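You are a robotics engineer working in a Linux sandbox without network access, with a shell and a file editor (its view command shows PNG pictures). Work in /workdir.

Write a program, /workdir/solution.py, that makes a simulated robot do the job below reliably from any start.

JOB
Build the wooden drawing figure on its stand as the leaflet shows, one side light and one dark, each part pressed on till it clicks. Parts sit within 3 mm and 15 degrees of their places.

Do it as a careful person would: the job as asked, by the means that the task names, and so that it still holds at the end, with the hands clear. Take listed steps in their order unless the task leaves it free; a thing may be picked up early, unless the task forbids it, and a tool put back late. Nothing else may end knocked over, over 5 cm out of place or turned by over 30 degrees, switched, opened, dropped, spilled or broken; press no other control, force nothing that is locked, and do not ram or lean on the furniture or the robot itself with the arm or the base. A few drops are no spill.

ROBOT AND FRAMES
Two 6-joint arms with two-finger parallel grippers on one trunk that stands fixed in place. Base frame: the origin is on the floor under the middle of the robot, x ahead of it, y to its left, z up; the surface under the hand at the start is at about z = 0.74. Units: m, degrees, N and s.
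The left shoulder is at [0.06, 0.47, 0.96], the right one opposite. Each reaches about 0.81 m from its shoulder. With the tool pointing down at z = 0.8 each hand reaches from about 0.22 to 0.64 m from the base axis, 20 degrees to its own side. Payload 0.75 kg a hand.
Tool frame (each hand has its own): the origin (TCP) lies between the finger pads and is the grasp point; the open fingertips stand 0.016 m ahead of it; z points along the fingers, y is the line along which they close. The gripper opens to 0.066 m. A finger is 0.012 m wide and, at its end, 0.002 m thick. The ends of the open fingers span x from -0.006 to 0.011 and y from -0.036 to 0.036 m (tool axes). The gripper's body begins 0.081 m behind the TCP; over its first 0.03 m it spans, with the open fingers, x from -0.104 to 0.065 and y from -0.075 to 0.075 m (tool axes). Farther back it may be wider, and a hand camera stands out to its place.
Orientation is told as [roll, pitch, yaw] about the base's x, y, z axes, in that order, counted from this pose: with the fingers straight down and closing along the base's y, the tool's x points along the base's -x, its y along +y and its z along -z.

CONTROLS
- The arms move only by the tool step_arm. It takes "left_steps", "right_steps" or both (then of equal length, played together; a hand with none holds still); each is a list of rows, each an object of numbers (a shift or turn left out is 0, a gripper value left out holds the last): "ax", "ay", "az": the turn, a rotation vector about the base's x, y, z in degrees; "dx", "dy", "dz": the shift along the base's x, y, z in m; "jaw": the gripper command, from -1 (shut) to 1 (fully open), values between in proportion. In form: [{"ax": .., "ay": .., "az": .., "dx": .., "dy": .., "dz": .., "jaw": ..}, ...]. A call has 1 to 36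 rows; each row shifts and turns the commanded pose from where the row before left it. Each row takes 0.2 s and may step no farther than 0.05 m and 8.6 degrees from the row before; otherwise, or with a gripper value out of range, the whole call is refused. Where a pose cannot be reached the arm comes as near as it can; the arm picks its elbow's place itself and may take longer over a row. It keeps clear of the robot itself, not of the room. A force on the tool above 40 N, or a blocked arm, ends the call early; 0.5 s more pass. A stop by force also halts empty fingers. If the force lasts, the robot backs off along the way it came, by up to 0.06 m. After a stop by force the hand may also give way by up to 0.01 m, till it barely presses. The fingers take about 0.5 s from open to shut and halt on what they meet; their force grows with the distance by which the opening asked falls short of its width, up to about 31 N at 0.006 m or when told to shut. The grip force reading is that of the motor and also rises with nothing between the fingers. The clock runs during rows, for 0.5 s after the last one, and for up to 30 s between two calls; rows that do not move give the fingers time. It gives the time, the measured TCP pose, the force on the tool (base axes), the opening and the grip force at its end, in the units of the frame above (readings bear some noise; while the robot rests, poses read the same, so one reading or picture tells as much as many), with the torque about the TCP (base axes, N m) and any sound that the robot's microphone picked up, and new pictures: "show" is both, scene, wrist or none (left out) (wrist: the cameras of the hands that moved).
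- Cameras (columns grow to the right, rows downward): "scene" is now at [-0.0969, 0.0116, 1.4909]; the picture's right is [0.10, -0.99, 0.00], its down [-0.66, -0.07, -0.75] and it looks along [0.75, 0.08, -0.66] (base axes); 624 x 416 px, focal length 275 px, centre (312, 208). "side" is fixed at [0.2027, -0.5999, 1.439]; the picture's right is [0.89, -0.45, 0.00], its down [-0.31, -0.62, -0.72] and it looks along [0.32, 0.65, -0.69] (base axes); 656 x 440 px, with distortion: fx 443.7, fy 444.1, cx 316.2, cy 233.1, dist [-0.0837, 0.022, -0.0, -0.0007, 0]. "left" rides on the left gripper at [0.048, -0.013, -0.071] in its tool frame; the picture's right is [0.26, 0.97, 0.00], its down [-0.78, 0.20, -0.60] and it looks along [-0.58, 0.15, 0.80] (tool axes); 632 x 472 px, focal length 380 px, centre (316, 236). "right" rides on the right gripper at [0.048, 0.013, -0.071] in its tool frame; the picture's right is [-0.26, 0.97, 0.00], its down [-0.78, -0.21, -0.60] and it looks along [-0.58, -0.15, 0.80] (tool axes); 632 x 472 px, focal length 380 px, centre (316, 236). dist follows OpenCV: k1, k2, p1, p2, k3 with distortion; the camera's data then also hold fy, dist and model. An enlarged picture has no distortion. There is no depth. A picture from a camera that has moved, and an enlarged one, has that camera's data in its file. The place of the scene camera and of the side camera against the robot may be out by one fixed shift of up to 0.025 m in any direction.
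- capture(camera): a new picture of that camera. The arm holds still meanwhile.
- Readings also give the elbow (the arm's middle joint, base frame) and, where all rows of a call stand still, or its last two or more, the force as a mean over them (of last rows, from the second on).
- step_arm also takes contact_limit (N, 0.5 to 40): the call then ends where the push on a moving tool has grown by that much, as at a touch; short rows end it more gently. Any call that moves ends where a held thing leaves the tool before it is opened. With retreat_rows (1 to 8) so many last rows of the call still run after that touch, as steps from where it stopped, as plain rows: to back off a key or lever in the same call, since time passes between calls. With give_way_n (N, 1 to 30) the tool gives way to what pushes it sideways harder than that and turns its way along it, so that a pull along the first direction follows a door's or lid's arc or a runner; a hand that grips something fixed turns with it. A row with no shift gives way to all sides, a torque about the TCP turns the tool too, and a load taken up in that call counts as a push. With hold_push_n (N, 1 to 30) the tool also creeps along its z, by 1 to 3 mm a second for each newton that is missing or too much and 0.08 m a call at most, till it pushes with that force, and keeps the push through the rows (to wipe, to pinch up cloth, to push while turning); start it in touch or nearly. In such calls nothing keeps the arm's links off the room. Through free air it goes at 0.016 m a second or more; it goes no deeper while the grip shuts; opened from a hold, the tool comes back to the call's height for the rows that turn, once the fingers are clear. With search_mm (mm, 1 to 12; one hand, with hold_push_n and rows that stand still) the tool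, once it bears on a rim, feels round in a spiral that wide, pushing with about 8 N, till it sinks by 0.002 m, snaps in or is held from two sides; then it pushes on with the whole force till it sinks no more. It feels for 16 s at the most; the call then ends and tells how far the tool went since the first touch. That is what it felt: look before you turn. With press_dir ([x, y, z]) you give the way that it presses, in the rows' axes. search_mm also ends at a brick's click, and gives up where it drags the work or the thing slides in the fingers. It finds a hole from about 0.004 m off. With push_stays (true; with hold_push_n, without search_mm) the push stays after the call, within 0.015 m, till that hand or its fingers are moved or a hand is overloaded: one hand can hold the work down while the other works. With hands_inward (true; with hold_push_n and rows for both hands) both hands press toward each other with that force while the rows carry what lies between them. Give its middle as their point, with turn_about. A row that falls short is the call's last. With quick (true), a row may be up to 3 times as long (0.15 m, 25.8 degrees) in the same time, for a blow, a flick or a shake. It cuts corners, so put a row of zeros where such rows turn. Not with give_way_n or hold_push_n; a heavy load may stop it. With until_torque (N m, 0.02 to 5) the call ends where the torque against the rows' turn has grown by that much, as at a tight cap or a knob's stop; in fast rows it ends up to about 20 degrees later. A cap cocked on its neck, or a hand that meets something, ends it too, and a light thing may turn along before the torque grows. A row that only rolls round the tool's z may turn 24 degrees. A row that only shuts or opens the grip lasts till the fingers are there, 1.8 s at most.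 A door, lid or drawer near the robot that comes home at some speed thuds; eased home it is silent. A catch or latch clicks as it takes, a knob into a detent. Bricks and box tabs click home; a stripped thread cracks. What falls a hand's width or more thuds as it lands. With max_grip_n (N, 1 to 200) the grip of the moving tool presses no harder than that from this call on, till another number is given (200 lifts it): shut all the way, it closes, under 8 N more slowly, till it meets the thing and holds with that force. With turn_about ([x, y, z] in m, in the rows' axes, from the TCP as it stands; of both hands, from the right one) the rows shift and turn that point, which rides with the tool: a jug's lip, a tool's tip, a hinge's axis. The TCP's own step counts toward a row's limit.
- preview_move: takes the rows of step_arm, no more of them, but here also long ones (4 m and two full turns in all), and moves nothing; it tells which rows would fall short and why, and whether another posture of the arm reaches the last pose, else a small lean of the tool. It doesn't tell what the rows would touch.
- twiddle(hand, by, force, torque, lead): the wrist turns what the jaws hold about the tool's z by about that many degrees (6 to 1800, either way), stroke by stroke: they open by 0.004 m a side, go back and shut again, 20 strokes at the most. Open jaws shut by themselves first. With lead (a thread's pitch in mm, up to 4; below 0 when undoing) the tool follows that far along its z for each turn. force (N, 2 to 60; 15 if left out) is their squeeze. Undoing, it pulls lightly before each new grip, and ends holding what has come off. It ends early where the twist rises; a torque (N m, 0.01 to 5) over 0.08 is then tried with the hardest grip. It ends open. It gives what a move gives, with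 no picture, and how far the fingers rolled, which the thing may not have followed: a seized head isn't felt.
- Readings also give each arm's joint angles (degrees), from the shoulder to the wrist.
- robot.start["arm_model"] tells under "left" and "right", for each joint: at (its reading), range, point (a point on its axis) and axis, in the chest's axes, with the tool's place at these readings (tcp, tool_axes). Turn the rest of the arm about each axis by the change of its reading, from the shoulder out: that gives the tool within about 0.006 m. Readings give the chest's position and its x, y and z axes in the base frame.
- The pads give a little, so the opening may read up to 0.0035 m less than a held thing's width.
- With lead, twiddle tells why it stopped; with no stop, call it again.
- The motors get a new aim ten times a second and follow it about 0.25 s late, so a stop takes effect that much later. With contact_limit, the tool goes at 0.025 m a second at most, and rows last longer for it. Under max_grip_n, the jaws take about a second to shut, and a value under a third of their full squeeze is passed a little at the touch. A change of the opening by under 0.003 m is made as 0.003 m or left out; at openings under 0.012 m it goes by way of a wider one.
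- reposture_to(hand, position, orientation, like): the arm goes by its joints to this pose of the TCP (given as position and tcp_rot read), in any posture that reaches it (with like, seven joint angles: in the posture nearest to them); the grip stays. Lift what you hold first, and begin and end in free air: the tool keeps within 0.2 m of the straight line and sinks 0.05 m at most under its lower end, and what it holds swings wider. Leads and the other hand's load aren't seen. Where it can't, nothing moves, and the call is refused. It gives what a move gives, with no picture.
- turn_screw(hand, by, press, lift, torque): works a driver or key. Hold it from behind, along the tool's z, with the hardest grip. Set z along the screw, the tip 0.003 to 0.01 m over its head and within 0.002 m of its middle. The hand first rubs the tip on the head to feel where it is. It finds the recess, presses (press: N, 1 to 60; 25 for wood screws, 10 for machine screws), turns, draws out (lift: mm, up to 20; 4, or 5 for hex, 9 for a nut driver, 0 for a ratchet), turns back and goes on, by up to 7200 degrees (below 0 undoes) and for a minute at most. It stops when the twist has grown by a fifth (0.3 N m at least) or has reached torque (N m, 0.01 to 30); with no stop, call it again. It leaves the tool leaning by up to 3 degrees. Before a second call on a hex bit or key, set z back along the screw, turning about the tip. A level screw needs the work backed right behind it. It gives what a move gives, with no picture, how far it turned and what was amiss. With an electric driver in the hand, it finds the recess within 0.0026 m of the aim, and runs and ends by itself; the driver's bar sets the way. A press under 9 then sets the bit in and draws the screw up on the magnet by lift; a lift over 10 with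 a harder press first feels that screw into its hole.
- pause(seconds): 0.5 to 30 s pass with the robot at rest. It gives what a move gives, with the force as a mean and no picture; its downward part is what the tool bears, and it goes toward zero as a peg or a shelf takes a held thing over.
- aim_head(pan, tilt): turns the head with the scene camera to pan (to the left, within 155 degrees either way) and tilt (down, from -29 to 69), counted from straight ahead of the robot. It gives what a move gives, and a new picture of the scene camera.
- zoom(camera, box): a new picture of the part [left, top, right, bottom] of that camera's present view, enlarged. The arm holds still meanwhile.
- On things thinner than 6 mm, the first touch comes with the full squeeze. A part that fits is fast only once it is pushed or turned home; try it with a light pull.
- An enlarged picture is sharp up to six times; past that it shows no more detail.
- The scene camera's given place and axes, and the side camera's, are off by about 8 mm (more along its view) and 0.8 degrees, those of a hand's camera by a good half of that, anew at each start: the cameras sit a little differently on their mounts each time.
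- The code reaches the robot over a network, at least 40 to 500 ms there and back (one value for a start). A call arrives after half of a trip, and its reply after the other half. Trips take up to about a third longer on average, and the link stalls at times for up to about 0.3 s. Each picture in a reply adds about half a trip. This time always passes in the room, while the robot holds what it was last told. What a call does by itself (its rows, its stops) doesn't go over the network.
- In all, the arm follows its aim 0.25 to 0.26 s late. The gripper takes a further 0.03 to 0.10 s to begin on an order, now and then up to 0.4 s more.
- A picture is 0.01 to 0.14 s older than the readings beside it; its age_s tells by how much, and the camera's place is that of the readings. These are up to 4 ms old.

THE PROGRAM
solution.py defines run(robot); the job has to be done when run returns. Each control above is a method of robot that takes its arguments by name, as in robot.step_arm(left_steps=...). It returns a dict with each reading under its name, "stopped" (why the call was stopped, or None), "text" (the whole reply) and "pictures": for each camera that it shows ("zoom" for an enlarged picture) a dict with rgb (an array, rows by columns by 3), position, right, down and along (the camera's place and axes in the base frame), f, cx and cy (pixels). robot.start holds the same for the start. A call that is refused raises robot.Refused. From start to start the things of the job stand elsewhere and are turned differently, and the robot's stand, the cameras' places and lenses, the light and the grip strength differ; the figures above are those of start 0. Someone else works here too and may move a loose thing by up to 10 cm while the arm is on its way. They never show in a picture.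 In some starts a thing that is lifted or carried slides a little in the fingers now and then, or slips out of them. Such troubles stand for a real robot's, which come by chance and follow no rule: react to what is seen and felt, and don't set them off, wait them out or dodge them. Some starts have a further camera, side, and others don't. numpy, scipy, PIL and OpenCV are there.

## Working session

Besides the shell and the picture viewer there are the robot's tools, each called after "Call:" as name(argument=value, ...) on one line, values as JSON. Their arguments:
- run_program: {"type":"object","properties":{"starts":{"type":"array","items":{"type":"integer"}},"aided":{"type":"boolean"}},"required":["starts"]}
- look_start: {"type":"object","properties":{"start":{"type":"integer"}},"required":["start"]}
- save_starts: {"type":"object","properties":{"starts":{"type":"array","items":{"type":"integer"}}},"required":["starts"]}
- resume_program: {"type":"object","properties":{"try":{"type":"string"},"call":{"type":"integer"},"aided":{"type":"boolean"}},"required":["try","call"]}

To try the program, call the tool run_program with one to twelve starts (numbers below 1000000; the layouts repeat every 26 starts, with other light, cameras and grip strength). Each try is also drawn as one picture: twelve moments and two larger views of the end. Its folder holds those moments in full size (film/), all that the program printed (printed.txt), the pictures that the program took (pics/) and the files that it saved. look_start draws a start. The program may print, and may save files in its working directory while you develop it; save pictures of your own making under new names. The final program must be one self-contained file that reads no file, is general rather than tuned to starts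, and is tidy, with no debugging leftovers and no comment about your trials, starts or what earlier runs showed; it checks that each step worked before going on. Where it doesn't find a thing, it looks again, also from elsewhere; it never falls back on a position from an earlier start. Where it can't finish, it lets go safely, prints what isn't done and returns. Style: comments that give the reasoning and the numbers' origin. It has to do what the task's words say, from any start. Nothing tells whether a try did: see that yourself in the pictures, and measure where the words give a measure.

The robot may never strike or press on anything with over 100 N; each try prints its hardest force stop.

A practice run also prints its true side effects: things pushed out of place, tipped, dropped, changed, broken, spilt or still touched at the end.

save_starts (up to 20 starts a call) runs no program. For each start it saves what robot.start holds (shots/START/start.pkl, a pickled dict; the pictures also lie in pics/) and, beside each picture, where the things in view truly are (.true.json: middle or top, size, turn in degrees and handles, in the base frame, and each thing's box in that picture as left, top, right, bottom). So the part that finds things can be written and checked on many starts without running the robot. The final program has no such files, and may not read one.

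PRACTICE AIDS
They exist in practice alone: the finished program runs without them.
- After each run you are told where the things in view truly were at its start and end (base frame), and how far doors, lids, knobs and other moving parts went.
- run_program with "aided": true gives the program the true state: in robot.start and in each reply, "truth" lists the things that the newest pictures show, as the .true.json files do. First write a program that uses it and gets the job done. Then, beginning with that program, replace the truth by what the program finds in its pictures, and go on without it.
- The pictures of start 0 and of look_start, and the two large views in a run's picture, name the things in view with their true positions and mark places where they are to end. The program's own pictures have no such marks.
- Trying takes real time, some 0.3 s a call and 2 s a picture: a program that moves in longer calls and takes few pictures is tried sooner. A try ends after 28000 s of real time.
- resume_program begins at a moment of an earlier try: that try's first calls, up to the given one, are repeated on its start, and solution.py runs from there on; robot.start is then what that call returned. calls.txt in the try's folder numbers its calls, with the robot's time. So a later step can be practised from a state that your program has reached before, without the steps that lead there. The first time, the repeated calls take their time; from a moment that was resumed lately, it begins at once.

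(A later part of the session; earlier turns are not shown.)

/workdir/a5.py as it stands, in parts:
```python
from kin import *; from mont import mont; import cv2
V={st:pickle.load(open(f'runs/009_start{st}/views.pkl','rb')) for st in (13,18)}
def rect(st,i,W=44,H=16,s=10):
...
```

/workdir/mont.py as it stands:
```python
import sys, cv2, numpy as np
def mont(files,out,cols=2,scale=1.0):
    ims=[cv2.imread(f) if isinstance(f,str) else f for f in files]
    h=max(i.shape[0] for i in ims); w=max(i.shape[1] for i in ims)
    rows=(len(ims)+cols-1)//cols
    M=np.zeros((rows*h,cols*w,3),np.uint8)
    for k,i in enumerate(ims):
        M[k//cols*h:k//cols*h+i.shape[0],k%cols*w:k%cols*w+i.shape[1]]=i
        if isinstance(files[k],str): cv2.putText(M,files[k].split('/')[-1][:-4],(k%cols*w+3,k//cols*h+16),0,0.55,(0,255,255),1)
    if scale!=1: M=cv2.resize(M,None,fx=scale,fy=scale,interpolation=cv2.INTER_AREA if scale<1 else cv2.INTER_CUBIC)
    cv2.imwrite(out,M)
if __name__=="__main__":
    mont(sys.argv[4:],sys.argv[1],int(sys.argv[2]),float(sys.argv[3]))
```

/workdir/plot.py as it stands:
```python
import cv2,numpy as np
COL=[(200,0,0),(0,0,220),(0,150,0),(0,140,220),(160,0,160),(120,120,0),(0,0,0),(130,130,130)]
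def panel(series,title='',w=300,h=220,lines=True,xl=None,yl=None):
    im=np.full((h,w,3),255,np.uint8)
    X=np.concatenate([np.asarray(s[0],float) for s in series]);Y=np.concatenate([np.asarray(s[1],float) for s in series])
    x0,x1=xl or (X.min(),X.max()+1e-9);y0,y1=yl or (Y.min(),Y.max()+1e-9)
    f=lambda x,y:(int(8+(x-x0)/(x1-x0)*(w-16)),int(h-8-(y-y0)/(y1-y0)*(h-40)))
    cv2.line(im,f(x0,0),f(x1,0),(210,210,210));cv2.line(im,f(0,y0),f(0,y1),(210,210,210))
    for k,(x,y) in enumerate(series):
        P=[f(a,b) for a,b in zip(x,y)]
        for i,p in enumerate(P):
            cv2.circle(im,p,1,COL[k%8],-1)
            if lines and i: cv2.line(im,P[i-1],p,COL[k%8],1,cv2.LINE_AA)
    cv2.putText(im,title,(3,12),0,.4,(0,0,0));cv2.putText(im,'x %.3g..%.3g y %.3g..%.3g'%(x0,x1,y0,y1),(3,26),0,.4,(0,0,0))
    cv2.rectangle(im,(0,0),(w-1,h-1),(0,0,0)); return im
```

View /workdir/v/a.png

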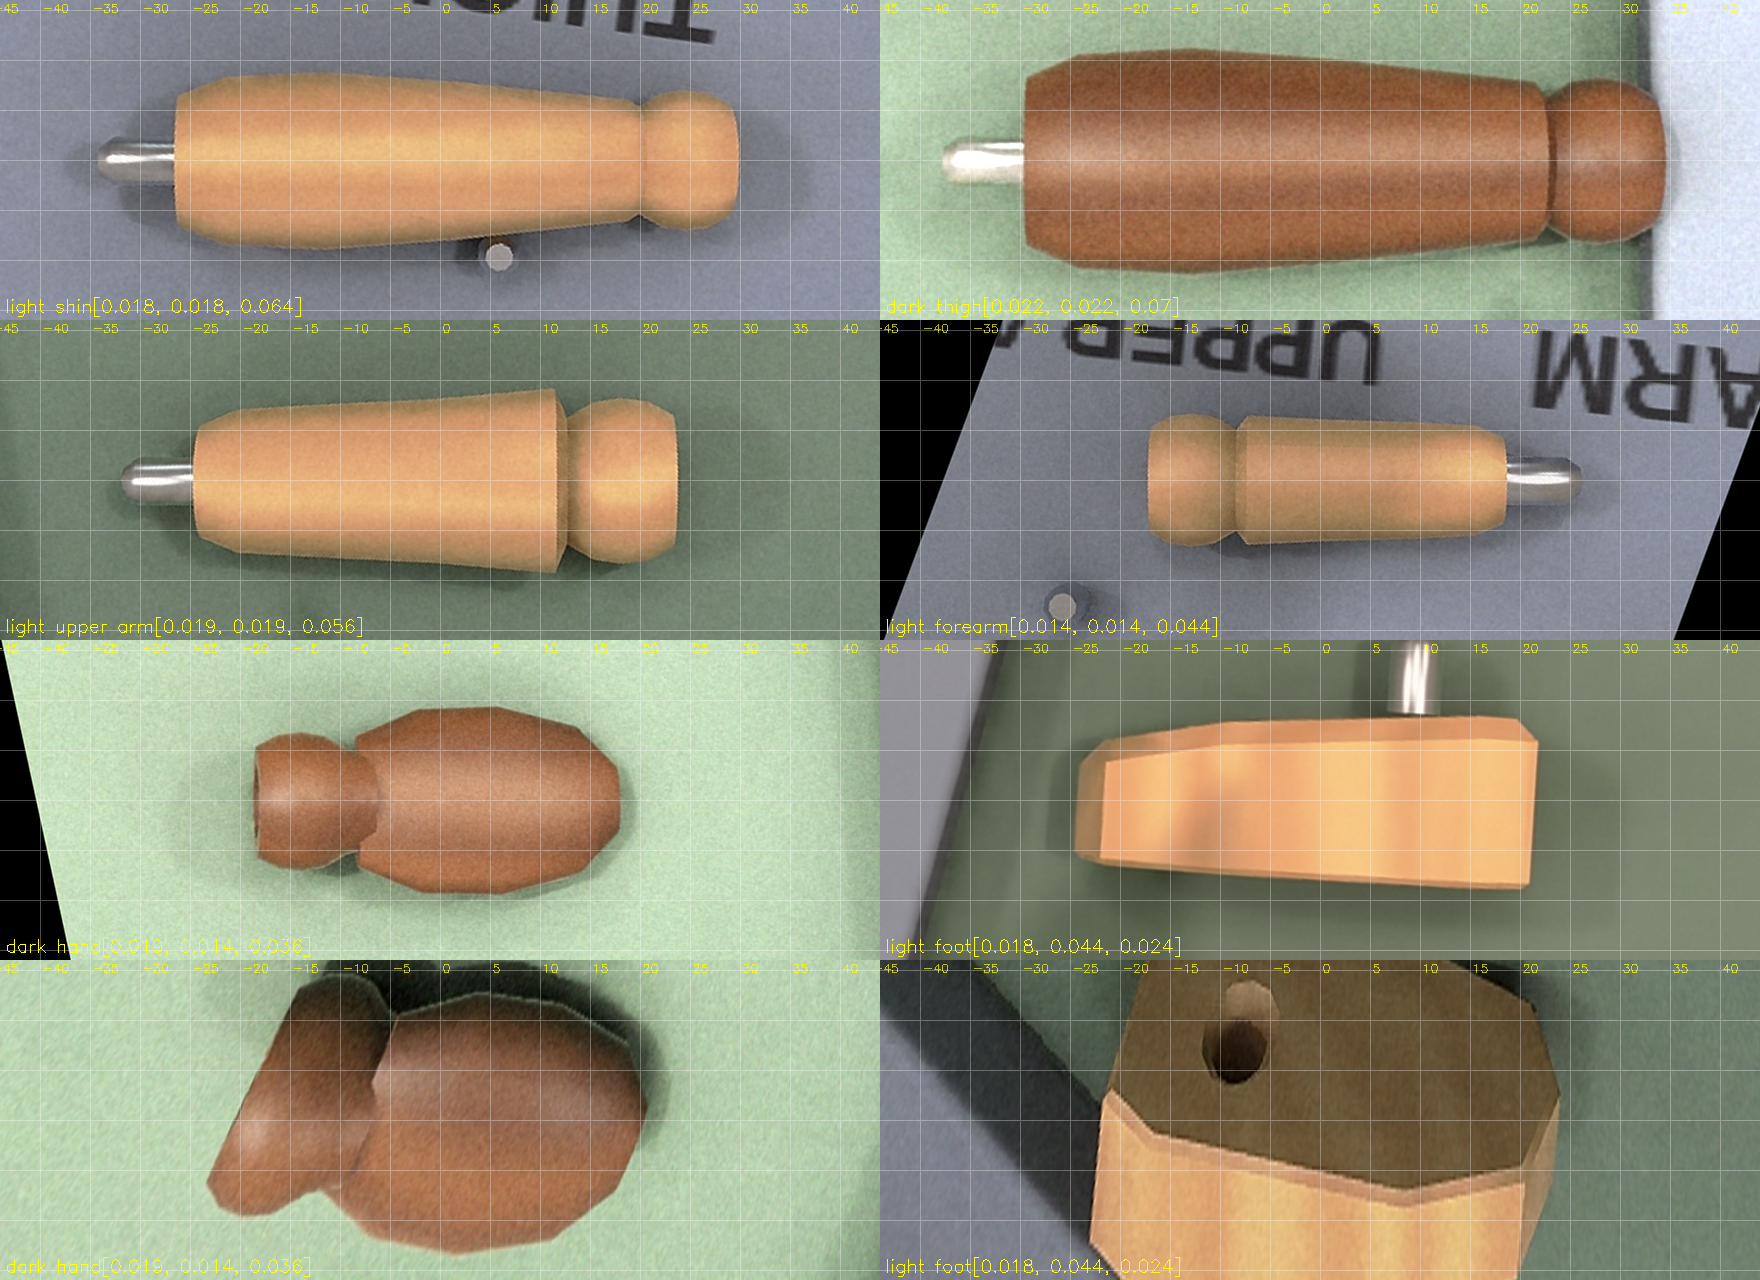

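View /workdir/v/b.png

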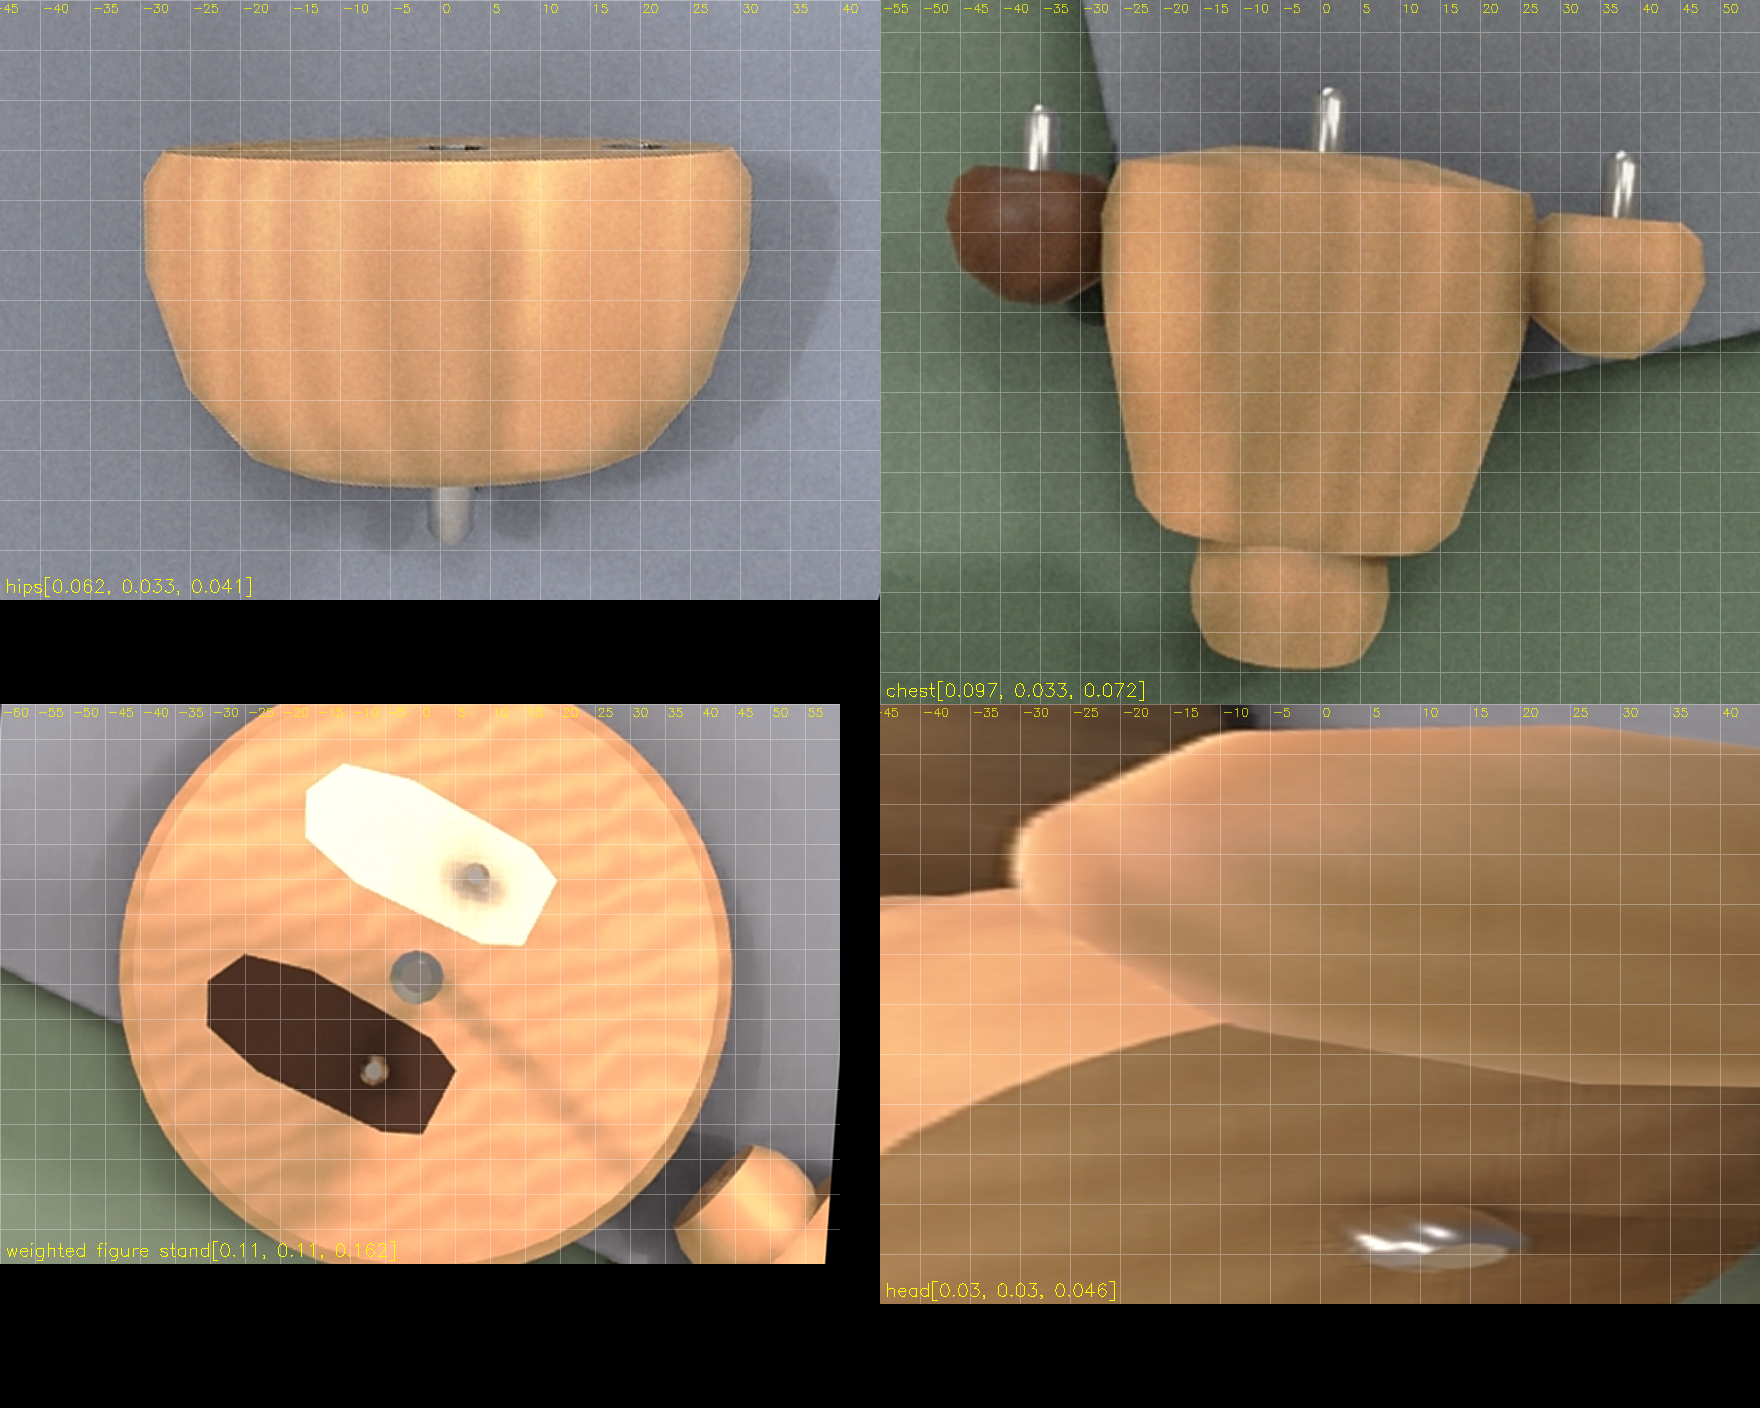

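```bash
mkdir -p /workdir/src; cd /workdir
cat > src/a_geo.py <<'EOF'
import itertools

import cv2
import numpy as np
from scipy.spatial.transform import Rotation

MM = 1e-3
DEG = np.pi / 180
UP = np.array([0.0, 0.0, 1.0])


# ---------------------------------------------------------------------------
# Poses (4 x 4 matrices)
# ---------------------------------------------------------------------------

def unit(v):
    v = np.asarray(v, float)
    return v / (np.linalg.norm(v, axis=-1, keepdims=True) + 1e-12)


def pose(rot=None, at=(0, 0, 0)):
    out = np.eye(4)
    if rot is not None:
        out[:3, :3] = rot
    out[:3, 3] = at
    return out


def shift(x=0.0, y=0.0, z=0.0):
    return pose(None, (x, y, z))


def turn(vector, about=(0, 0, 0)):
    """The turn by a rotation vector about a point."""
    rot = cv2.Rodrigues(np.array(vector, float))[0]
    return pose(rot, about - rot @ np.asarray(about, float))


def rx(angle):
    return turn((angle, 0, 0))


def ry(angle):
    return turn((0, angle, 0))


def rz(angle):
    return turn((0, 0, angle))


def rotvec(T):
    return Rotation.from_matrix(T[:3, :3]).as_rotvec()


def inv(T):
    return pose(T[:3, :3].T, -T[:3, :3].T @ T[:3, 3])


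def apply(T, points):
    return np.asarray(points, float) @ T[:3, :3].T + T[:3, 3]


def frame(z, x, at=(0, 0, 0)):
    """The pose with this z axis whose x axis is nearest to x."""
    z = unit(z)
    x = unit(np.asarray(x, float) - z * (z @ x))
    return pose(np.column_stack([x, np.cross(z, x), z]), at)


def swing(a, b):
    """The rotation vector of the shortest turn from direction a to b."""
    axis = np.cross(unit(a), unit(b))
    return unit(axis) * np.arctan2(np.linalg.norm(axis), unit(a) @ unit(b))


def angle(a, b):
    return np.linalg.norm(swing(a, b))


def gap(A, B):
    """Distance and angle between two poses."""
    return np.linalg.norm(A[:3, 3] - B[:3, 3]), np.linalg.norm(rotvec(inv(A) @ B))


def blend(A, B, share):
    """The pose that share of the straight way from A to B."""
    rot = turn(rotvec(B @ inv(A)) * share)[:3, :3] @ A[:3, :3]
    return pose(rot, A[:3, 3] + share * (B[:3, 3] - A[:3, 3]))


EOF
cat > shapes0.py <<'EOF'
import numpy as np
# name -> list of (kind, material, params)
S=dict(
pin=[[0,2.3],[6.6,2.3],[8,1.3]],
shin_ball=[[0,5.4],[2,6.5],[4.7,7],[7.5,6.5],[9.6,5.4]], shin=[[9.6,5.4],[11,6],[30,7.9],[41,8.8],[51,8.3],[56,6.3]],
thigh_ball=[[0,6.2],[2.5,7.5],[5.5,8],[8.5,7.3],[11,5.8]], thigh=[[11,6.2],[12.5,7.7],[33,9.9],[45,11],[57,10.3],[62,8]],
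upper_ball=[[0,6.5],[2.6,7.9],[5.3,8.3],[8.4,7.9],[10.8,6.5]], upper=[[10.8,7],[12,9.25],[43.6,7.3],[48,5.6]],
fore_ball=[[0,5.4],[2,6.4],[4.2,6.75],[6.7,6.3],[8.8,5.3]], fore=[[8.8,5.3],[10,6.6],[33.3,5.5],[36,4.3]],
hand_ball=[[0,5.3],[2,6.4],[4.5,6.8],[7.3,6.3],[9.5,5.2],[12,2.5]], hand=[[10,6.3],[16,9.1],[24,9.3],[32,7.2],[36,3.3]], hand_sq=[[55.,0]],
hips=[[0,29],[3,31],[11,31],[23,27],[33,20]], hips_sq=[[53.,0]],
waist=[[0,9.5],[3,11.5],[8,12.7],[13,11.5],[16,9.5]], chest=[[16,18],[20,21],[44,27],[56,28],[64,26.5]], chest_sq=[[59.,38]],
shoulder=[[45,3],[47,7],[50,9.5],[55,10.5],[59,9.8],[61.5,8]],
neck=[[0,6],[2.3,7.2],[5,7.6],[8,7],[10,5.6]], head=[[9,5.5],[14,10],[22,13.6],[31,15],[38,13.5],[43,9.5],[46,3.5]],
sole=[[-12,6],[-7,9],[21,9],[30,6],[32,3]], foot_top=[[-10,4.5,16],[-6,7,16],[18,7,15],[28,4,12]], foot_side=[[1,13.5],[1,13.5],[1,12.5],[1,10],[1,10]],
disc=[[0,55],[18,55],[20,53]], rod=[[20,2.8],[160.5,2.8],[162,1.6]], leg=[[19.,0]],
prints=[[-11.7,6.5],[-6,9.4],[19,9.4],[29,6.3],[32.5,0]],
)
S={k:np.array(v,float) for k,v in S.items()}
def lathe(pr,sq=1,at=(0,0,0),n=40):
    a=np.arange(n)*2*np.pi/n
    return (np.stack([np.outer(pr[:,1],np.cos(a)),np.outer(pr[:,1],np.sin(a))*sq,np.outer(pr[:,0],a*0+1)],-1).reshape(-1,3)+at)*1e-3
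def sym(yxz):
    v=np.array(yxz)[:,[1,0,2]]*[1,-1,1]; return np.r_[v,v*[-1,1,1]]*1e-3
def build(n,S):
    pin=lambda z,x=0:(lathe(S['pin'],at=(x,0,z),n=16),'metal'); w='dark' if 'dark' in n else 'light'
    for key,k in (('shin','shin'),('thigh','thigh'),('upper arm','upper'),('forearm','fore')):
        if key in n: return [(lathe(S[k+'_ball']),w),(lathe(S[k]),w),pin(S[k][-1,0])]
    if 'hand' in n: return [(lathe(S['hand_ball']),w),(lathe(S['hand'],S['hand_sq'][0,0]/100),w)]
    if n=='hips': return [(lathe(S['hips'],S['hips_sq'][0,0]/100),w),pin(S['hips'][-1,0])]
    if n=='head': return [(lathe(S['neck']),w),(lathe(S['head']),w)]
    if n=='chest':
        x=S['chest_sq'][0,1]; z=S['shoulder'][-1,0]
        return [(lathe(S['waist']),w),(lathe(S['chest'],S['chest_sq'][0,0]/100),w),(lathe(S['shoulder'],at=(-x,0,0)),'light'),(lathe(S['shoulder'],at=(x,0,0)),'dark'),pin(S['chest'][-1,0]),pin(z,x),pin(z,-x)]
    if 'foot' in n:
        s=S['sole']; return [(np.r_[sym(np.c_[s,S['foot_side'][:,0]]),sym(np.c_[s,S['foot_side'][:,1]]),sym(np.c_[s*[.98,.92],np.zeros(5)]),sym(S['foot_top'])],w),pin(16)]
    x=S['leg'][0,0]; z=S['disc'][-1,0]; f=sym(np.c_[S['prints'],np.full(5,z+.1)])
    return [(lathe(S['disc'],n=64),w),(lathe(S['rod'],n=16),'metal'),pin(z,x),pin(z,-x),(f+[-x*1e-3,0,0],'cream'),(f+[x*1e-3,0,0],'dark')]
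EOF
cat > src/c_vision.py <<'EOF'
# ---------------------------------------------------------------------------
# Pictures and outline fitting
# ---------------------------------------------------------------------------

def ramp(value, low, high):
    return np.clip((value - low) / (high - low), 0, 1)


class View:
    """A picture with its camera. T is the camera's pose (x right, y down, z along)."""

    def __init__(self, picture):
        rot = np.column_stack([picture[k] for k in ("right", "down", "along")])
        self.T = pose(Rotation.from_matrix(rot).as_matrix(), picture["position"])
        self.f = picture["f"]
        # The given centre counts from the picture's corner, array indices from the first pixel's middle.
        self.centre = np.array([picture["cx"], picture["cy"]]) - 0.5
        self.rgb = cv2.GaussianBlur(picture["rgb"].astype(np.float32), (0, 0), 0.8)
        self.size = np.array(self.rgb.shape[1::-1])
        r, g, b = np.moveaxis(np.log(self.rgb + 8), 2, 0)
        # Both woods have red over blue by 0.5 to 0.9 (log); board, table, paper and gripper stay under
        # 0.3. Yellow things are told by their green, which is far over their blue.
        self.wood = ramp(r - b, 0.25, 0.45) * ramp(r - g, 0.0, 0.1) * ramp(g - b - 2 * (r - g), 0.6, 0.35)
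        self.bright = self.rgb[..., 0]

    def project(self, points):
        """Pixels and depths of points."""
        local = apply(inv(self.T), points)
        depth = np.maximum(local[..., 2], 0.005)
        return local[..., :2] / depth[..., None] * self.f + self.centre, depth

    def ray(self, pixels):
        pixels = np.asarray(pixels, float)
        local = np.concatenate([(pixels - self.centre) / self.f, np.ones(pixels.shape[:-1] + (1,))], -1)
        return local @ self.T[:3, :3].T

    def on_plane(self, pixels, z):
        ray = self.ray(pixels)
        return self.T[:3, 3] + ray * ((z - self.T[2, 3]) / ray[..., 2:])

    def holds(self, pixels, border=0):
        return ((pixels > border) & (pixels < self.size - 1 - border)).all(-1)


def sample(image, pixels):
    pixels = pixels.astype(np.float32)
    return cv2.remap(image, pixels[..., 0], pixels[..., 1], cv2.INTER_LINEAR, borderMode=cv2.BORDER_REPLICATE)


class Hull:
    """The outline of one convex piece in a view."""

    def __init__(self, view, points, stuff):
        self.points, self.stuff = points, stuff
        pixels, depth = view.project(points)
        self.index = cv2.convexHull(pixels.astype(np.float32), returnPoints=False)[:, 0]
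        self.corners, self.depth = pixels[self.index], depth[self.index]
        self.edges = np.roll(self.corners, -1, 0) - self.corners
        self.normals = unit(self.edges[:, ::-1] * [1, -1])
        self.offsets = (self.normals * self.corners).sum(1)

    def outside(self, pixels):
        """How far pixels lie outside (below 0: inside)."""
        return (pixels @ self.normals.T - self.offsets).max(1)

    def walk(self, spacing):
        """Evenly spaced outline points: their edges and how far along these they lie."""
        ends = np.cumsum(np.linalg.norm(self.edges, axis=1))
        way = np.arange(spacing / 2, ends[-1], max(spacing, ends[-1] / 300))
        edge = np.searchsorted(ends, way)
        starts = np.r_[0, ends[:-1]]
        return edge, (way - starts[edge]) / (ends - starts)[edge]


def outline(view, pieces, screens=(), spacing=5.0):
    """Points on the visible outline of pieces: their places, pixels, outward normals and stuff.

    A point is left out where another piece hides it, or lies behind it in the same colour.
    Screens only hide; what lies within 3 pixels of them is left out too.
    """
    hulls = [Hull(view, *piece) for piece in pieces]
    covers = hulls + [Hull(view, *piece) for piece in screens]
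    places, normals, stuff, source = [], [], [], []
    for k, hull in enumerate(hulls):
        edge, share = hull.walk(spacing)
        first, second = hull.index[edge], np.roll(hull.index, -1)[edge]
        places.append(hull.points[first] + share[:, None] * (hull.points[second] - hull.points[first]))
        normals.append(hull.normals[edge])
        stuff += [hull.stuff] * len(edge)
        source.append(np.column_stack([np.full(len(edge), k), first, second, share]))
    places, normals, stuff, source = np.vstack(places), np.vstack(normals), np.array(stuff), np.vstack(source)
    pixels, depth = view.project(places)
    keep = view.holds(pixels, 3)
    for k, cover in enumerate(covers):
        near = np.flatnonzero(keep & (source[:, 0] != k) & (pixels > cover.corners.min(0) - 4).all(1)
                              & (pixels < cover.corners.max(0) + 4).all(1))
        near = near[cover.outside(pixels[near] + normals[near]) < (1.0 if k < len(hulls) else 3.0)]
        if not len(near):
            continue
        behind = depth[near] > cover.depth.mean()
        if len(cover.points) > 200 and np.ptp(cover.depth) > 0.03:
            behind = (places[near] - cover.points.mean(0)) @ unit(view.T[:3, 3] - cover.points.mean(0)) < -0.06
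        keep[near[behind | (stuff[near] == cover.stuff)]] = False
    return places[keep], pixels[keep], normals[keep], stuff[keep], source[keep]


def find_edges(view, pixels, normals, stuff, reach):
    """Looks along each normal for the piece's edge: how far out it lies (pixels), and how sure that is."""
    step = max(0.5, reach / 12)
    inset = max(2, int(round(2.0 / step)))
    count = int(np.ceil(reach / step)) + inset
    way = np.arange(-count, count + 1) * step
    line = pixels[:, None] + way[None, :, None] * normals[:, None]
    side = normals[:, None, ::-1] * [1, -1] * max(1.0, step / 2)
    rgb = (sample(view.rgb, line) + sample(view.rgb, line + side) + sample(view.rgb, line - side)) / 3
    wood = sample(view.wood, line)
    span = max(1, int(round(1.0 / step)))
    middle = np.arange(inset, len(way) - inset)
    change = np.linalg.norm(rgb[:, middle + span] - rgb[:, middle - span], axis=2)
    inner, outer = rgb[:, middle - inset], rgb[:, middle + inset]
    level = (inner + outer).mean(2).mean(1, keepdims=True) / 2 + 30
    score = change / level
    # Wood has to lie inside its edge, and better not outside; paint on wood differs from it in brightness.
    wooden = wood[:, middle - inset] * (1 - 0.75 * wood[:, middle + inset])
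    darker = ramp(outer[..., 0] / (inner[..., 0] + 1), 1.2, 1.6) * wood[:, middle - inset] * wood[:, middle + inset]
    paler = ramp(inner[..., 2] / (outer[..., 2] + 1), 1.05, 1.3)
    stuff = stuff[:, None]
    fits = np.where(stuff == "light", wooden, np.where(stuff == "dark", np.maximum(wooden, darker), paler))
    fits = np.where(stuff == "metal", 0.5 * (1 - 0.8 * wood[:, middle - inset]), fits)
    rank = np.sqrt(score) * cv2.blur(fits.astype(np.float32), (3, 1)) * np.exp(-0.5 * (way[middle] / reach) ** 2)
    rows = np.arange(len(pixels))
    best = rank[:, 1:-1].argmax(1) + 1
    sure = ramp(rank[rows, best], 0.04, 0.3)
    for _ in range(2):
        best = np.clip(best - 1 + np.stack([score[rows, best + k] for k in (-1, 0, 1)]).argmax(0), 1, len(middle) - 2)
    before, peak, after = (score[rows, best + k] for k in (-1, 0, 1))
    fine = np.clip(0.5 * (after - before) / np.maximum(2 * peak - before - after, 1e-6), -1, 1)
    return way[middle][best] + fine * step, sure * ramp(peak, 0.03, 0.12)


def slopes(view, places, normals):
    """How far outline points move along their normals (pixels) for each metre that they are shifted."""
    local = apply(inv(view.T), places)
    out = np.column_stack([normals, -(normals * local[:, :2]).sum(1) / local[:, 2]]) * (view.f / local[:, 2:])
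    return out @ view.T[:3, :3].T


def placed(pieces, T):
    return [(apply(T, points), stuff) for points, stuff in pieces]


EOF
cat > shapefit.py <<'EOF'
exec(open('src/a_geo.py').read()); exec(open('src/c_vision.py').read())
import pickle,sys,os; from shapes0 import *; from mont import mont
np.set_printoptions(precision=2,suppress=True,linewidth=200)
def draw(v,pcs,extra=None):
    im=np.clip(v.rgb[:,:,::-1],0,255).astype(np.uint8).copy()
    X,u,n,st,_=outline(v,pcs,spacing=4)
    for p in u: cv2.circle(im,tuple(np.round(p*8).astype(int)),6,(255,255,0),-1,cv2.LINE_AA,3)
    return im
def fit1(v,pcs,T,sched=(30,30,20,12,8,5,3,3),s=(.01,.15)):
    c=np.vstack([p for p,_ in pcs]).mean(0); x=np.zeros(6)
    for reach in sched:
        X,u,n,st,_=outline(v,placed(pcs,T)); d,w=find_edges(v,u,n,st,reach); g=slopes(v,X,n); C=apply(T,c)
        J=np.c_[g,np.cross(X-C,g)]; P=np.diag([1/s[0]**2]*3+[1/s[1]**2]*3); dx=np.zeros(6)
        for k in range(4):
            r=d-J@dx; W=w/(1+(r/(reach/3))**2)/(reach/2)**2
            dx=np.linalg.solve(J.T@(J*W[:,None])+P,J.T@(W*d)-P@x)
        x+=dx; T=shift(*dx[:3])@turn(dx[3:],C)@T
    return T,np.mean(w*np.exp(-.5*(d/1.5)**2))
def coarse(v,pcs,T):
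    m=np.zeros((v.size[1]//4+80,v.size[0]//4+80),np.uint8)
    for p,s in placed(pcs,T):
        if s!='metal': cv2.fillConvexPoly(m,np.round(Hull(v,p,s).corners/4+40).astype(np.int32),1)
    t=(m*2.-cv2.dilate(m,np.ones((7,7)))).astype(np.float32); x,y,w,h=cv2.boundingRect(cv2.dilate(m,np.ones((7,7))))
    W=np.pad(cv2.resize(v.wood,None,fx=.25,fy=.25,interpolation=cv2.INTER_AREA),60)-.5
    r=cv2.matchTemplate(W,t[y:y+h,x:x+w],cv2.TM_CCORR); yy,xx=np.mgrid[:r.shape[0],:r.shape[1]]; r[np.hypot(xx-20-x,yy-20-y)>30]=-1e9
    j,i=np.unravel_index(r.argmax(),r.shape); z=v.project(T[:3,3])[1]
    return shift(*(v.T[:3,:2]@(np.array([i-20-x,j-20-y])*4*z/v.f)))@T
if __name__=="__main__":
  O=[]; ims=[]
  for st in (13,18):
    best={}
    for i,(n,h,d,t,pc,z,r) in enumerate(pickle.load(open(f'runs/009_start{st}/views.pkl','rb'))):
        v=View(z); pcs=build(n,S); P=np.vstack([p for p,_ in pcs]); c=(P.min(0)+P.max(0))/2; y=t['yaw']*DEG; ti=t['tilt']*DEG
        if t['tilt']<20: C=[rz(y)]
        elif 'foot' in n: C=[rz(y+a)@ry(b) for a in np.arange(4)*np.pi/2 for b in (ti,-ti)]
        else: C=[rz(y+a)@rx(ti)@rz(b) for a in (0,np.pi) for b in ((0,np.pi) if n=='chest' else (0,))]
        if n in best: C=[best[n]]
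        res=[]
        for R in C:
            T=pose(R[:3,:3],t['centre'])@shift(*-c); res.append(fit1(v,pcs,coarse(v,pcs,T),s=(.005,.1))+(R,T))
        T,sc,R,T0=max(res,key=lambda a:a[1]); best.setdefault(n,R)
        O.append((st,i,n,z,T,T0,t)); im=draw(v,placed(pcs,T)); cv2.putText(im,f'{st}:{i} {sc:.2f}',(5,35),0,1.3,(0,255,255),2); ims.append(im)
  pickle.dump(O,open('fits.pkl','wb')); mont(ims,'v/a.png',9,.32)
EOF
time python3 shapefit.py
```

```text
real	0m12.962s
user	0m11.428s
sys	0m1.141s
```

View /workdir/v/a.png

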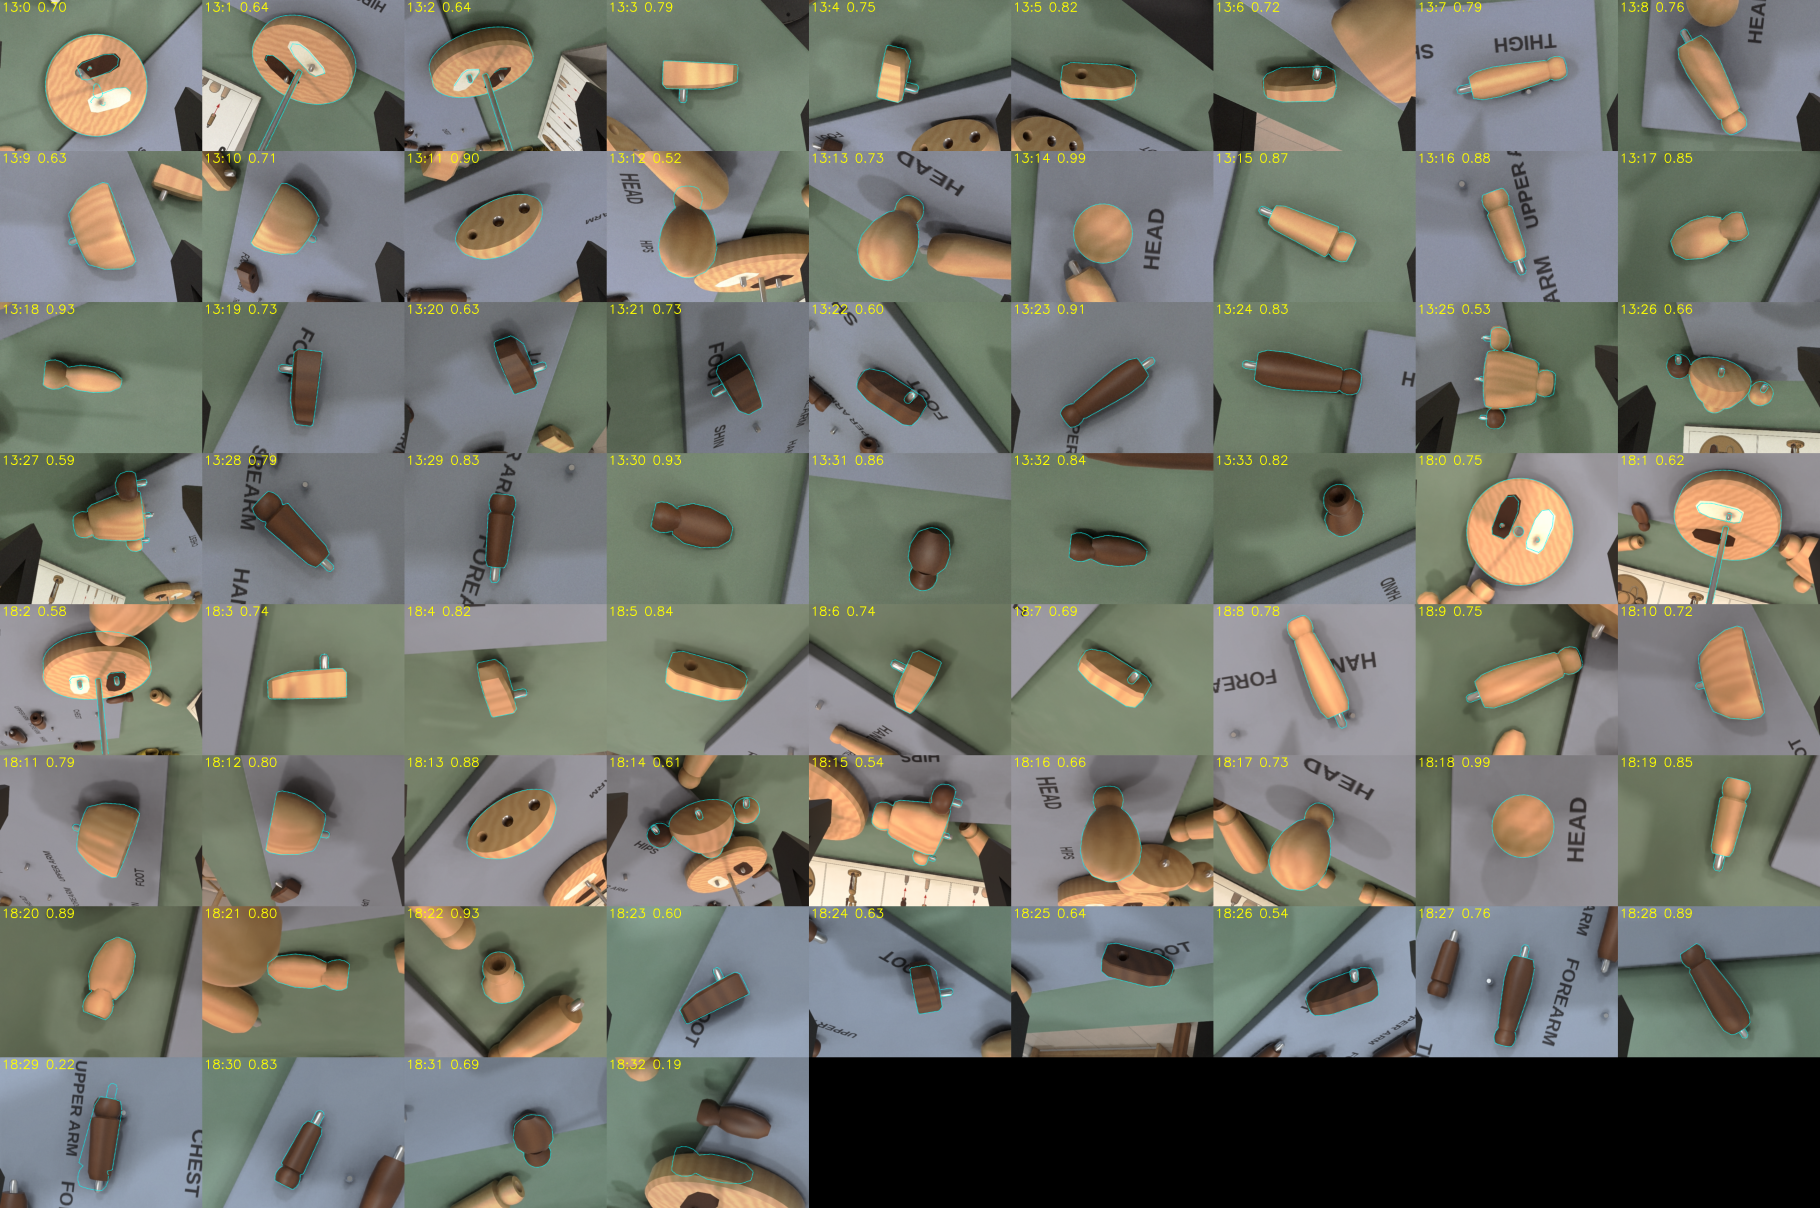

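```bash
cd /workdir; cat > shapeba.py <<'EOF'
from shapefit import *
O=[list(o) for o in pickle.load(open('fits.pkl','rb')) if (o[0],o[1]) not in ((18,29),(18,32),(13,12))]
for o in O: o[3]=View(o[3])
keys=[(k,i,j) for k in S for i in range(len(S[k])) for j in range(S[k].shape[1])]
S0={k:v.copy() for k,v in S.items()}
fixed=set()
for k in S:
    if S[k][0,0]==0 and k not in('leg',): fixed.add((k,0,0))
for k in ('shin','thigh','upper','fore','hand','head','rod'): fixed.add((k,len(S[k])-1,0))
fixed|={('disc',0,1),('disc',1,1),('hips',1,1),('chest',4,0),('rod',0,0),('sole',0,0)}
fixed-={('sole',0,0)}
keys=[k for k in keys if k not in fixed]
for it in range(8):
    H=np.eye(len(keys))/1.5**2; g=np.array([(S0[k][i,j]-S[k][i,j])/1.5**2 for k,i,j in keys]); keep=[]; tot=[]
    D={}
    for n in set(o[2] for o in O):
        base=build(n,S); D[n]=[]
        for a,(k,i,j) in enumerate(keys):
            S[k][i,j]+=.01; b=build(n,S); S[k][i,j]-=.01
            d=[(p[0]-q[0])/.01 for p,q in zip(b,base)]
            if any(np.abs(x).max()>0 for x in d): D[n].append((a,np.vstack(d)))
    for o in O:
        st,i,n,v,T,T0,t=o; pcs=build(n,S); off=np.r_[0,np.cumsum([len(p) for p,_ in pcs])]
        X,u,nn,stf,src=outline(v,placed(pcs,T),spacing=3); d,w=find_edges(v,u,nn,stf,6 if it<3 else 3); G=slopes(v,X,nn); C=X.mean(0)
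        W=w/(1+(d/(2 if it<3 else 1))**2)/1.**2; tot.append(np.median(np.abs(d)))
        J=np.c_[G,np.cross(X-C,G)]; B=np.zeros((len(d),len(keys))); a1=(off[src[:,0].astype(int)]+src[:,1]).astype(int); a2=(off[src[:,0].astype(int)]+src[:,2]).astype(int)
        for a,dv in D[n]: B[:,a]=(((dv[a1]*(1-src[:,3:])+dv[a2]*src[:,3:])@T[:3,:3].T)*G).sum(1)
        P=np.diag([1/.004**2]*3+[1/.04**2]*3); x=np.r_[C-apply(T0@inv(T),C),rotvec(T@inv(T0))]
        A=np.linalg.inv(J.T@(J*W[:,None])+P); JB=J.T@(B*W[:,None]); gj=J.T@(W*d)-P@x*[0,0,0,1,1,1]
        H+=B.T@(B*W[:,None])-JB.T@A@JB; g+=B.T@(W*d)-JB.T@A@gj; keep.append((A,JB,gj,C))
    ds=np.linalg.solve(H+np.eye(len(keys))*2,g)
    for (k,i,j),x in zip(keys,ds): S[k][i,j]+=x
    for o,(A,JB,gj,C) in zip(O,keep):
        dx=A@(gj-JB@ds); o[4]=shift(*dx[:3])@turn(dx[3:],C)@o[4]
    print(it,np.mean(tot),np.abs(ds).max())
for k in S: print(k,np.round(S[k],2).tolist())
pickle.dump((S,[(o[0],o[1],o[2],o[4],o[6]) for o in O]),open('ba.pkl','wb'))
for st,i,n,v,T,T0,t in O:
    P=np.vstack([p for p,_ in build(n,S)]); c=(P.min(0)+P.max(0))/2; e=(apply(T,c)-t['centre'])*1000
    if 'stand' in n or n in('chest','hips','head') or 'thigh' in n: print(st,i,n,'world',e,'cam',e@v.T[:3,:3],'tilt',round(np.degrees(angle(T[:3,2],UP))-t['tilt'],1),(P.max(0)-P.min(0))*1000)
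mont([draw(o[3],placed(build(o[2],S),o[4])) for o in O if (o[0],o[1]) in((13,4),(13,6),(13,25),(18,15),(18,1),(18,16))],'v/a.png',3)
EOF
time python3 shapeba.py
```

```text
0 0.5851977210004407 2.431156870485777
1 0.3927220108489564 1.270483661761217
2 0.34172864244828816 1.0084850421131866
3 0.32426889279668103 0.6606444854867384
4 0.2866232391461381 0.6499700840479375
5 0.27413463069387944 0.33684283550216604
6 0.26951993212787784 0.6581770021469286
7 0.26410252512141597 0.36977496162989204
pin [[0.0, 1.97], [6.56, 1.96], [8.01, 1.03]]
shin_ball [[0.0, 5.77], [2.05, 6.88], [4.51, 7.14], [6.79, 6.75], [9.47, 5.18]]
shin [[9.73, 5.86], [10.61, 6.19], [28.96, 8.03], [41.42, 8.87], [51.36, 8.32], [56.0, 6.42]]
thigh_ball [[0.0, 6.58], [2.33, 7.99], [5.47, 8.37], [8.08, 7.94], [11.18, 6.11]]
thigh [[10.88, 6.29], [11.93, 7.93], [32.16, 10.1], [46.03, 11.12], [56.98, 10.46], [62.0, 8.23]]
upper_ball [[0.0, 6.49], [2.64, 7.98], [5.52, 8.3], [8.04, 7.87], [10.73, 6.38]]
upper [[11.05, 6.93], [11.98, 9.12], [44.45, 7.2], [48.0, 5.79]]
fore_ball [[0.0, 5.41], [2.01, 6.5], [4.21, 6.76], [6.45, 6.41], [8.7, 5.12]]
fore [[8.81, 5.29], [9.81, 6.52], [33.03, 5.65], [36.0, 4.38]]
hand_ball [[0.0, 5.47], [2.18, 6.51], [4.3, 6.79], [6.18, 6.52], [9.62, 4.96], [12.79, 3.9]]
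hand [[9.98, 6.52], [16.05, 9.14], [24.0, 9.45], [31.87, 7.47], [36.0, 3.43]]
hand_sq [[50.76, 0.0]]
hips [[0.0, 29.16], [3.2, 31.0], [11.87, 31.0], [24.0, 27.02], [32.23, 19.72]]
hips_sq [[54.24, 0.0]]
waist [[0.0, 10.29], [4.04, 12.73], [7.82, 13.36], [12.66, 12.72], [16.5, 10.05]]
chest [[15.17, 17.86], [18.63, 21.68], [42.03, 27.6], [56.0, 29.46], [64.0, 26.55]]
chest_sq [[57.35, 38.48]]
shoulder [[43.09, 3.67], [45.73, 7.88], [47.94, 9.8], [53.63, 11.62], [58.77, 10.75], [60.42, 8.22]]
neck [[0.0, 5.79], [2.16, 7.13], [4.85, 7.64], [7.37, 7.32], [10.05, 5.68]]
head [[8.62, 6.06], [15.18, 10.09], [19.05, 12.26], [27.95, 14.55], [35.69, 13.97], [42.57, 10.33], [46.0, 3.98]]
sole [[-11.99, 5.59], [-6.71, 8.31], [17.95, 9.09], [28.96, 6.2], [31.94, 0.68]]
foot_top [[-9.72, 4.36, 16.08], [-5.45, 6.7, 15.93], [17.45, 7.11, 14.12], [29.16, 3.75, 11.7]]
foot_side [[0.67, 14.08], [1.19, 13.87], [1.2, 11.82], [0.88, 9.58], [0.98, 9.12]]
disc [[0.0, 55.0], [14.36, 55.0], [17.49, 51.7]]
rod [[20.0, 2.51], [159.92, 2.47], [162.0, 1.6]]
leg [[19.01, 0.0]]
prints [[-12.95, 6.46], [-6.28, 9.5], [18.16, 10.3], [30.03, 7.27], [33.48, 0.44]]
13 0 weighted figure stand world [ 2.39  9.48 -4.1 ] cam [-8.1   4.95  4.71] tilt -1.9 [110. 110. 162.]
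13 1 weighted figure stand world [ 8.17 -6.5   1.53] cam [-8.57  3.17  5.28] tilt -0.1 [110. 110. 162.]
13 2 weighted figure stand world [-14.07  -5.32  -1.84] cam [-13.52   3.3    5.98] tilt -0.6 [110. 110. 162.]
13 8 light thigh world [ 4.6   3.29 -5.  ] cam [-4.72  2.47  5.35] tilt -1.1 [22.25 22.25 70.01]
13 9 hips world [ 6.05  1.96 -6.75] cam [-4.4   3.71  7.27] tilt 0.0 [62.   33.63 40.25]
13 10 hips world [-7.82 -6.96  0.17] cam [-8.59 -0.88  5.91] tilt -0.8 [62.   33.63 40.25]
13 11 hips world [ 6.94 -5.63 -1.16] cam [-3.45  4.07  7.26] tilt 1.1 [62.   33.63 40.25]
13 13 head world [ 5.7  -4.91  6.62] cam [-8.04  4.8   3.58] tilt 2.2 [29.09 29.09 46.  ]
13 14 head world [ 4.7   3.4  -2.09] cam [-4.87  2.95  2.36] tilt 1.7 [29.09 29.09 46.  ]
13 24 dark thigh world [-0.57 -8.18  1.8 ] cam [-7.89 -1.95 -2.11] tilt -1.7 [22.25 22.25 70.01]
13 25 chest world [ -1.96  -2.44 -12.42] cam [-1.48  1.23 12.66] tilt 5.6 [100.2   33.79  72.01]
13 26 chest world [15.97 -3.57  0.43] cam [-1.35  7.84 14.3 ] tilt 1.9 [100.2   33.79  72.01]
13 27 chest world [-11.01   8.05  -9.51] cam [11.45 -8.89  8.15] tilt -0.7 [100.2   33.79  72.01]
18 0 weighted figure stand world [-2.29  1.57  5.87] cam [ 1.55  2.99 -5.54] tilt 1.2 [110. 110. 162.]
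18 1 weighted figure stand world [-2.11  6.24  2.5 ] cam [ 5.97  2.03 -3.14] tilt 0.9 [110. 110. 162.]
18 2 weighted figure stand world [-1.62  3.07  3.44] cam [-1.48  2.31 -4.04] tilt 1.8 [110. 110. 162.]
18 9 light thigh world [-2.41 -1.53  5.02] cam [ 2.71 -0.41 -5.08] tilt 0.7 [22.25 22.25 70.01]
18 10 hips world [-3.53  0.83  4.64] cam [ 3.42 -0.4  -4.77] tilt 2.1 [62.   33.63 40.25]
18 11 hips world [-0.09 -0.33  5.12] cam [-1.03  4.25 -2.69] tilt 0.1 [62.   33.63 40.25]
18 12 hips world [-1.19  4.67  2.55] cam [-2.02 -0.57 -5.03] tilt 2.2 [62.   33.63 40.25]
18 13 hips world [2.28 5.39 5.02] cam [ 7.37  0.52 -2.2 ] tilt 0.4 [62.   33.63 40.25]
18 14 chest world [-2.32 -3.33 -1.99] cam [-0.88  0.44  4.41] tilt 0.3 [100.2   33.79  72.01]
18 15 chest world [-0.81  0.77 -5.08] cam [ 1.7  -4.7   1.46] tilt 1.1 [100.2   33.79  72.01]
18 16 head world [-1.19  5.3   3.56] cam [-1.15  2.13 -6.03] tilt 1.8 [29.09 29.09 46.  ]
18 17 head world [ 2.19 -0.57  8.96] cam [-4.68  7.96 -0.31] tilt 1.4 [29.09 29.09 46.  ]
18 18 head world [-2.58 -1.99  9.3 ] cam [ 2.61 -0.81 -9.47] tilt 1.4 [29.09 29.09 46.  ]
18 28 dark thigh world [ -0.54  -8.3  -18.5 ] cam [-0.74  5.96 19.37] tilt -4.1 [22.25 22.25 70.01]
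real	0m15.035s
user	0m20.487s
sys	0m0.792s
```

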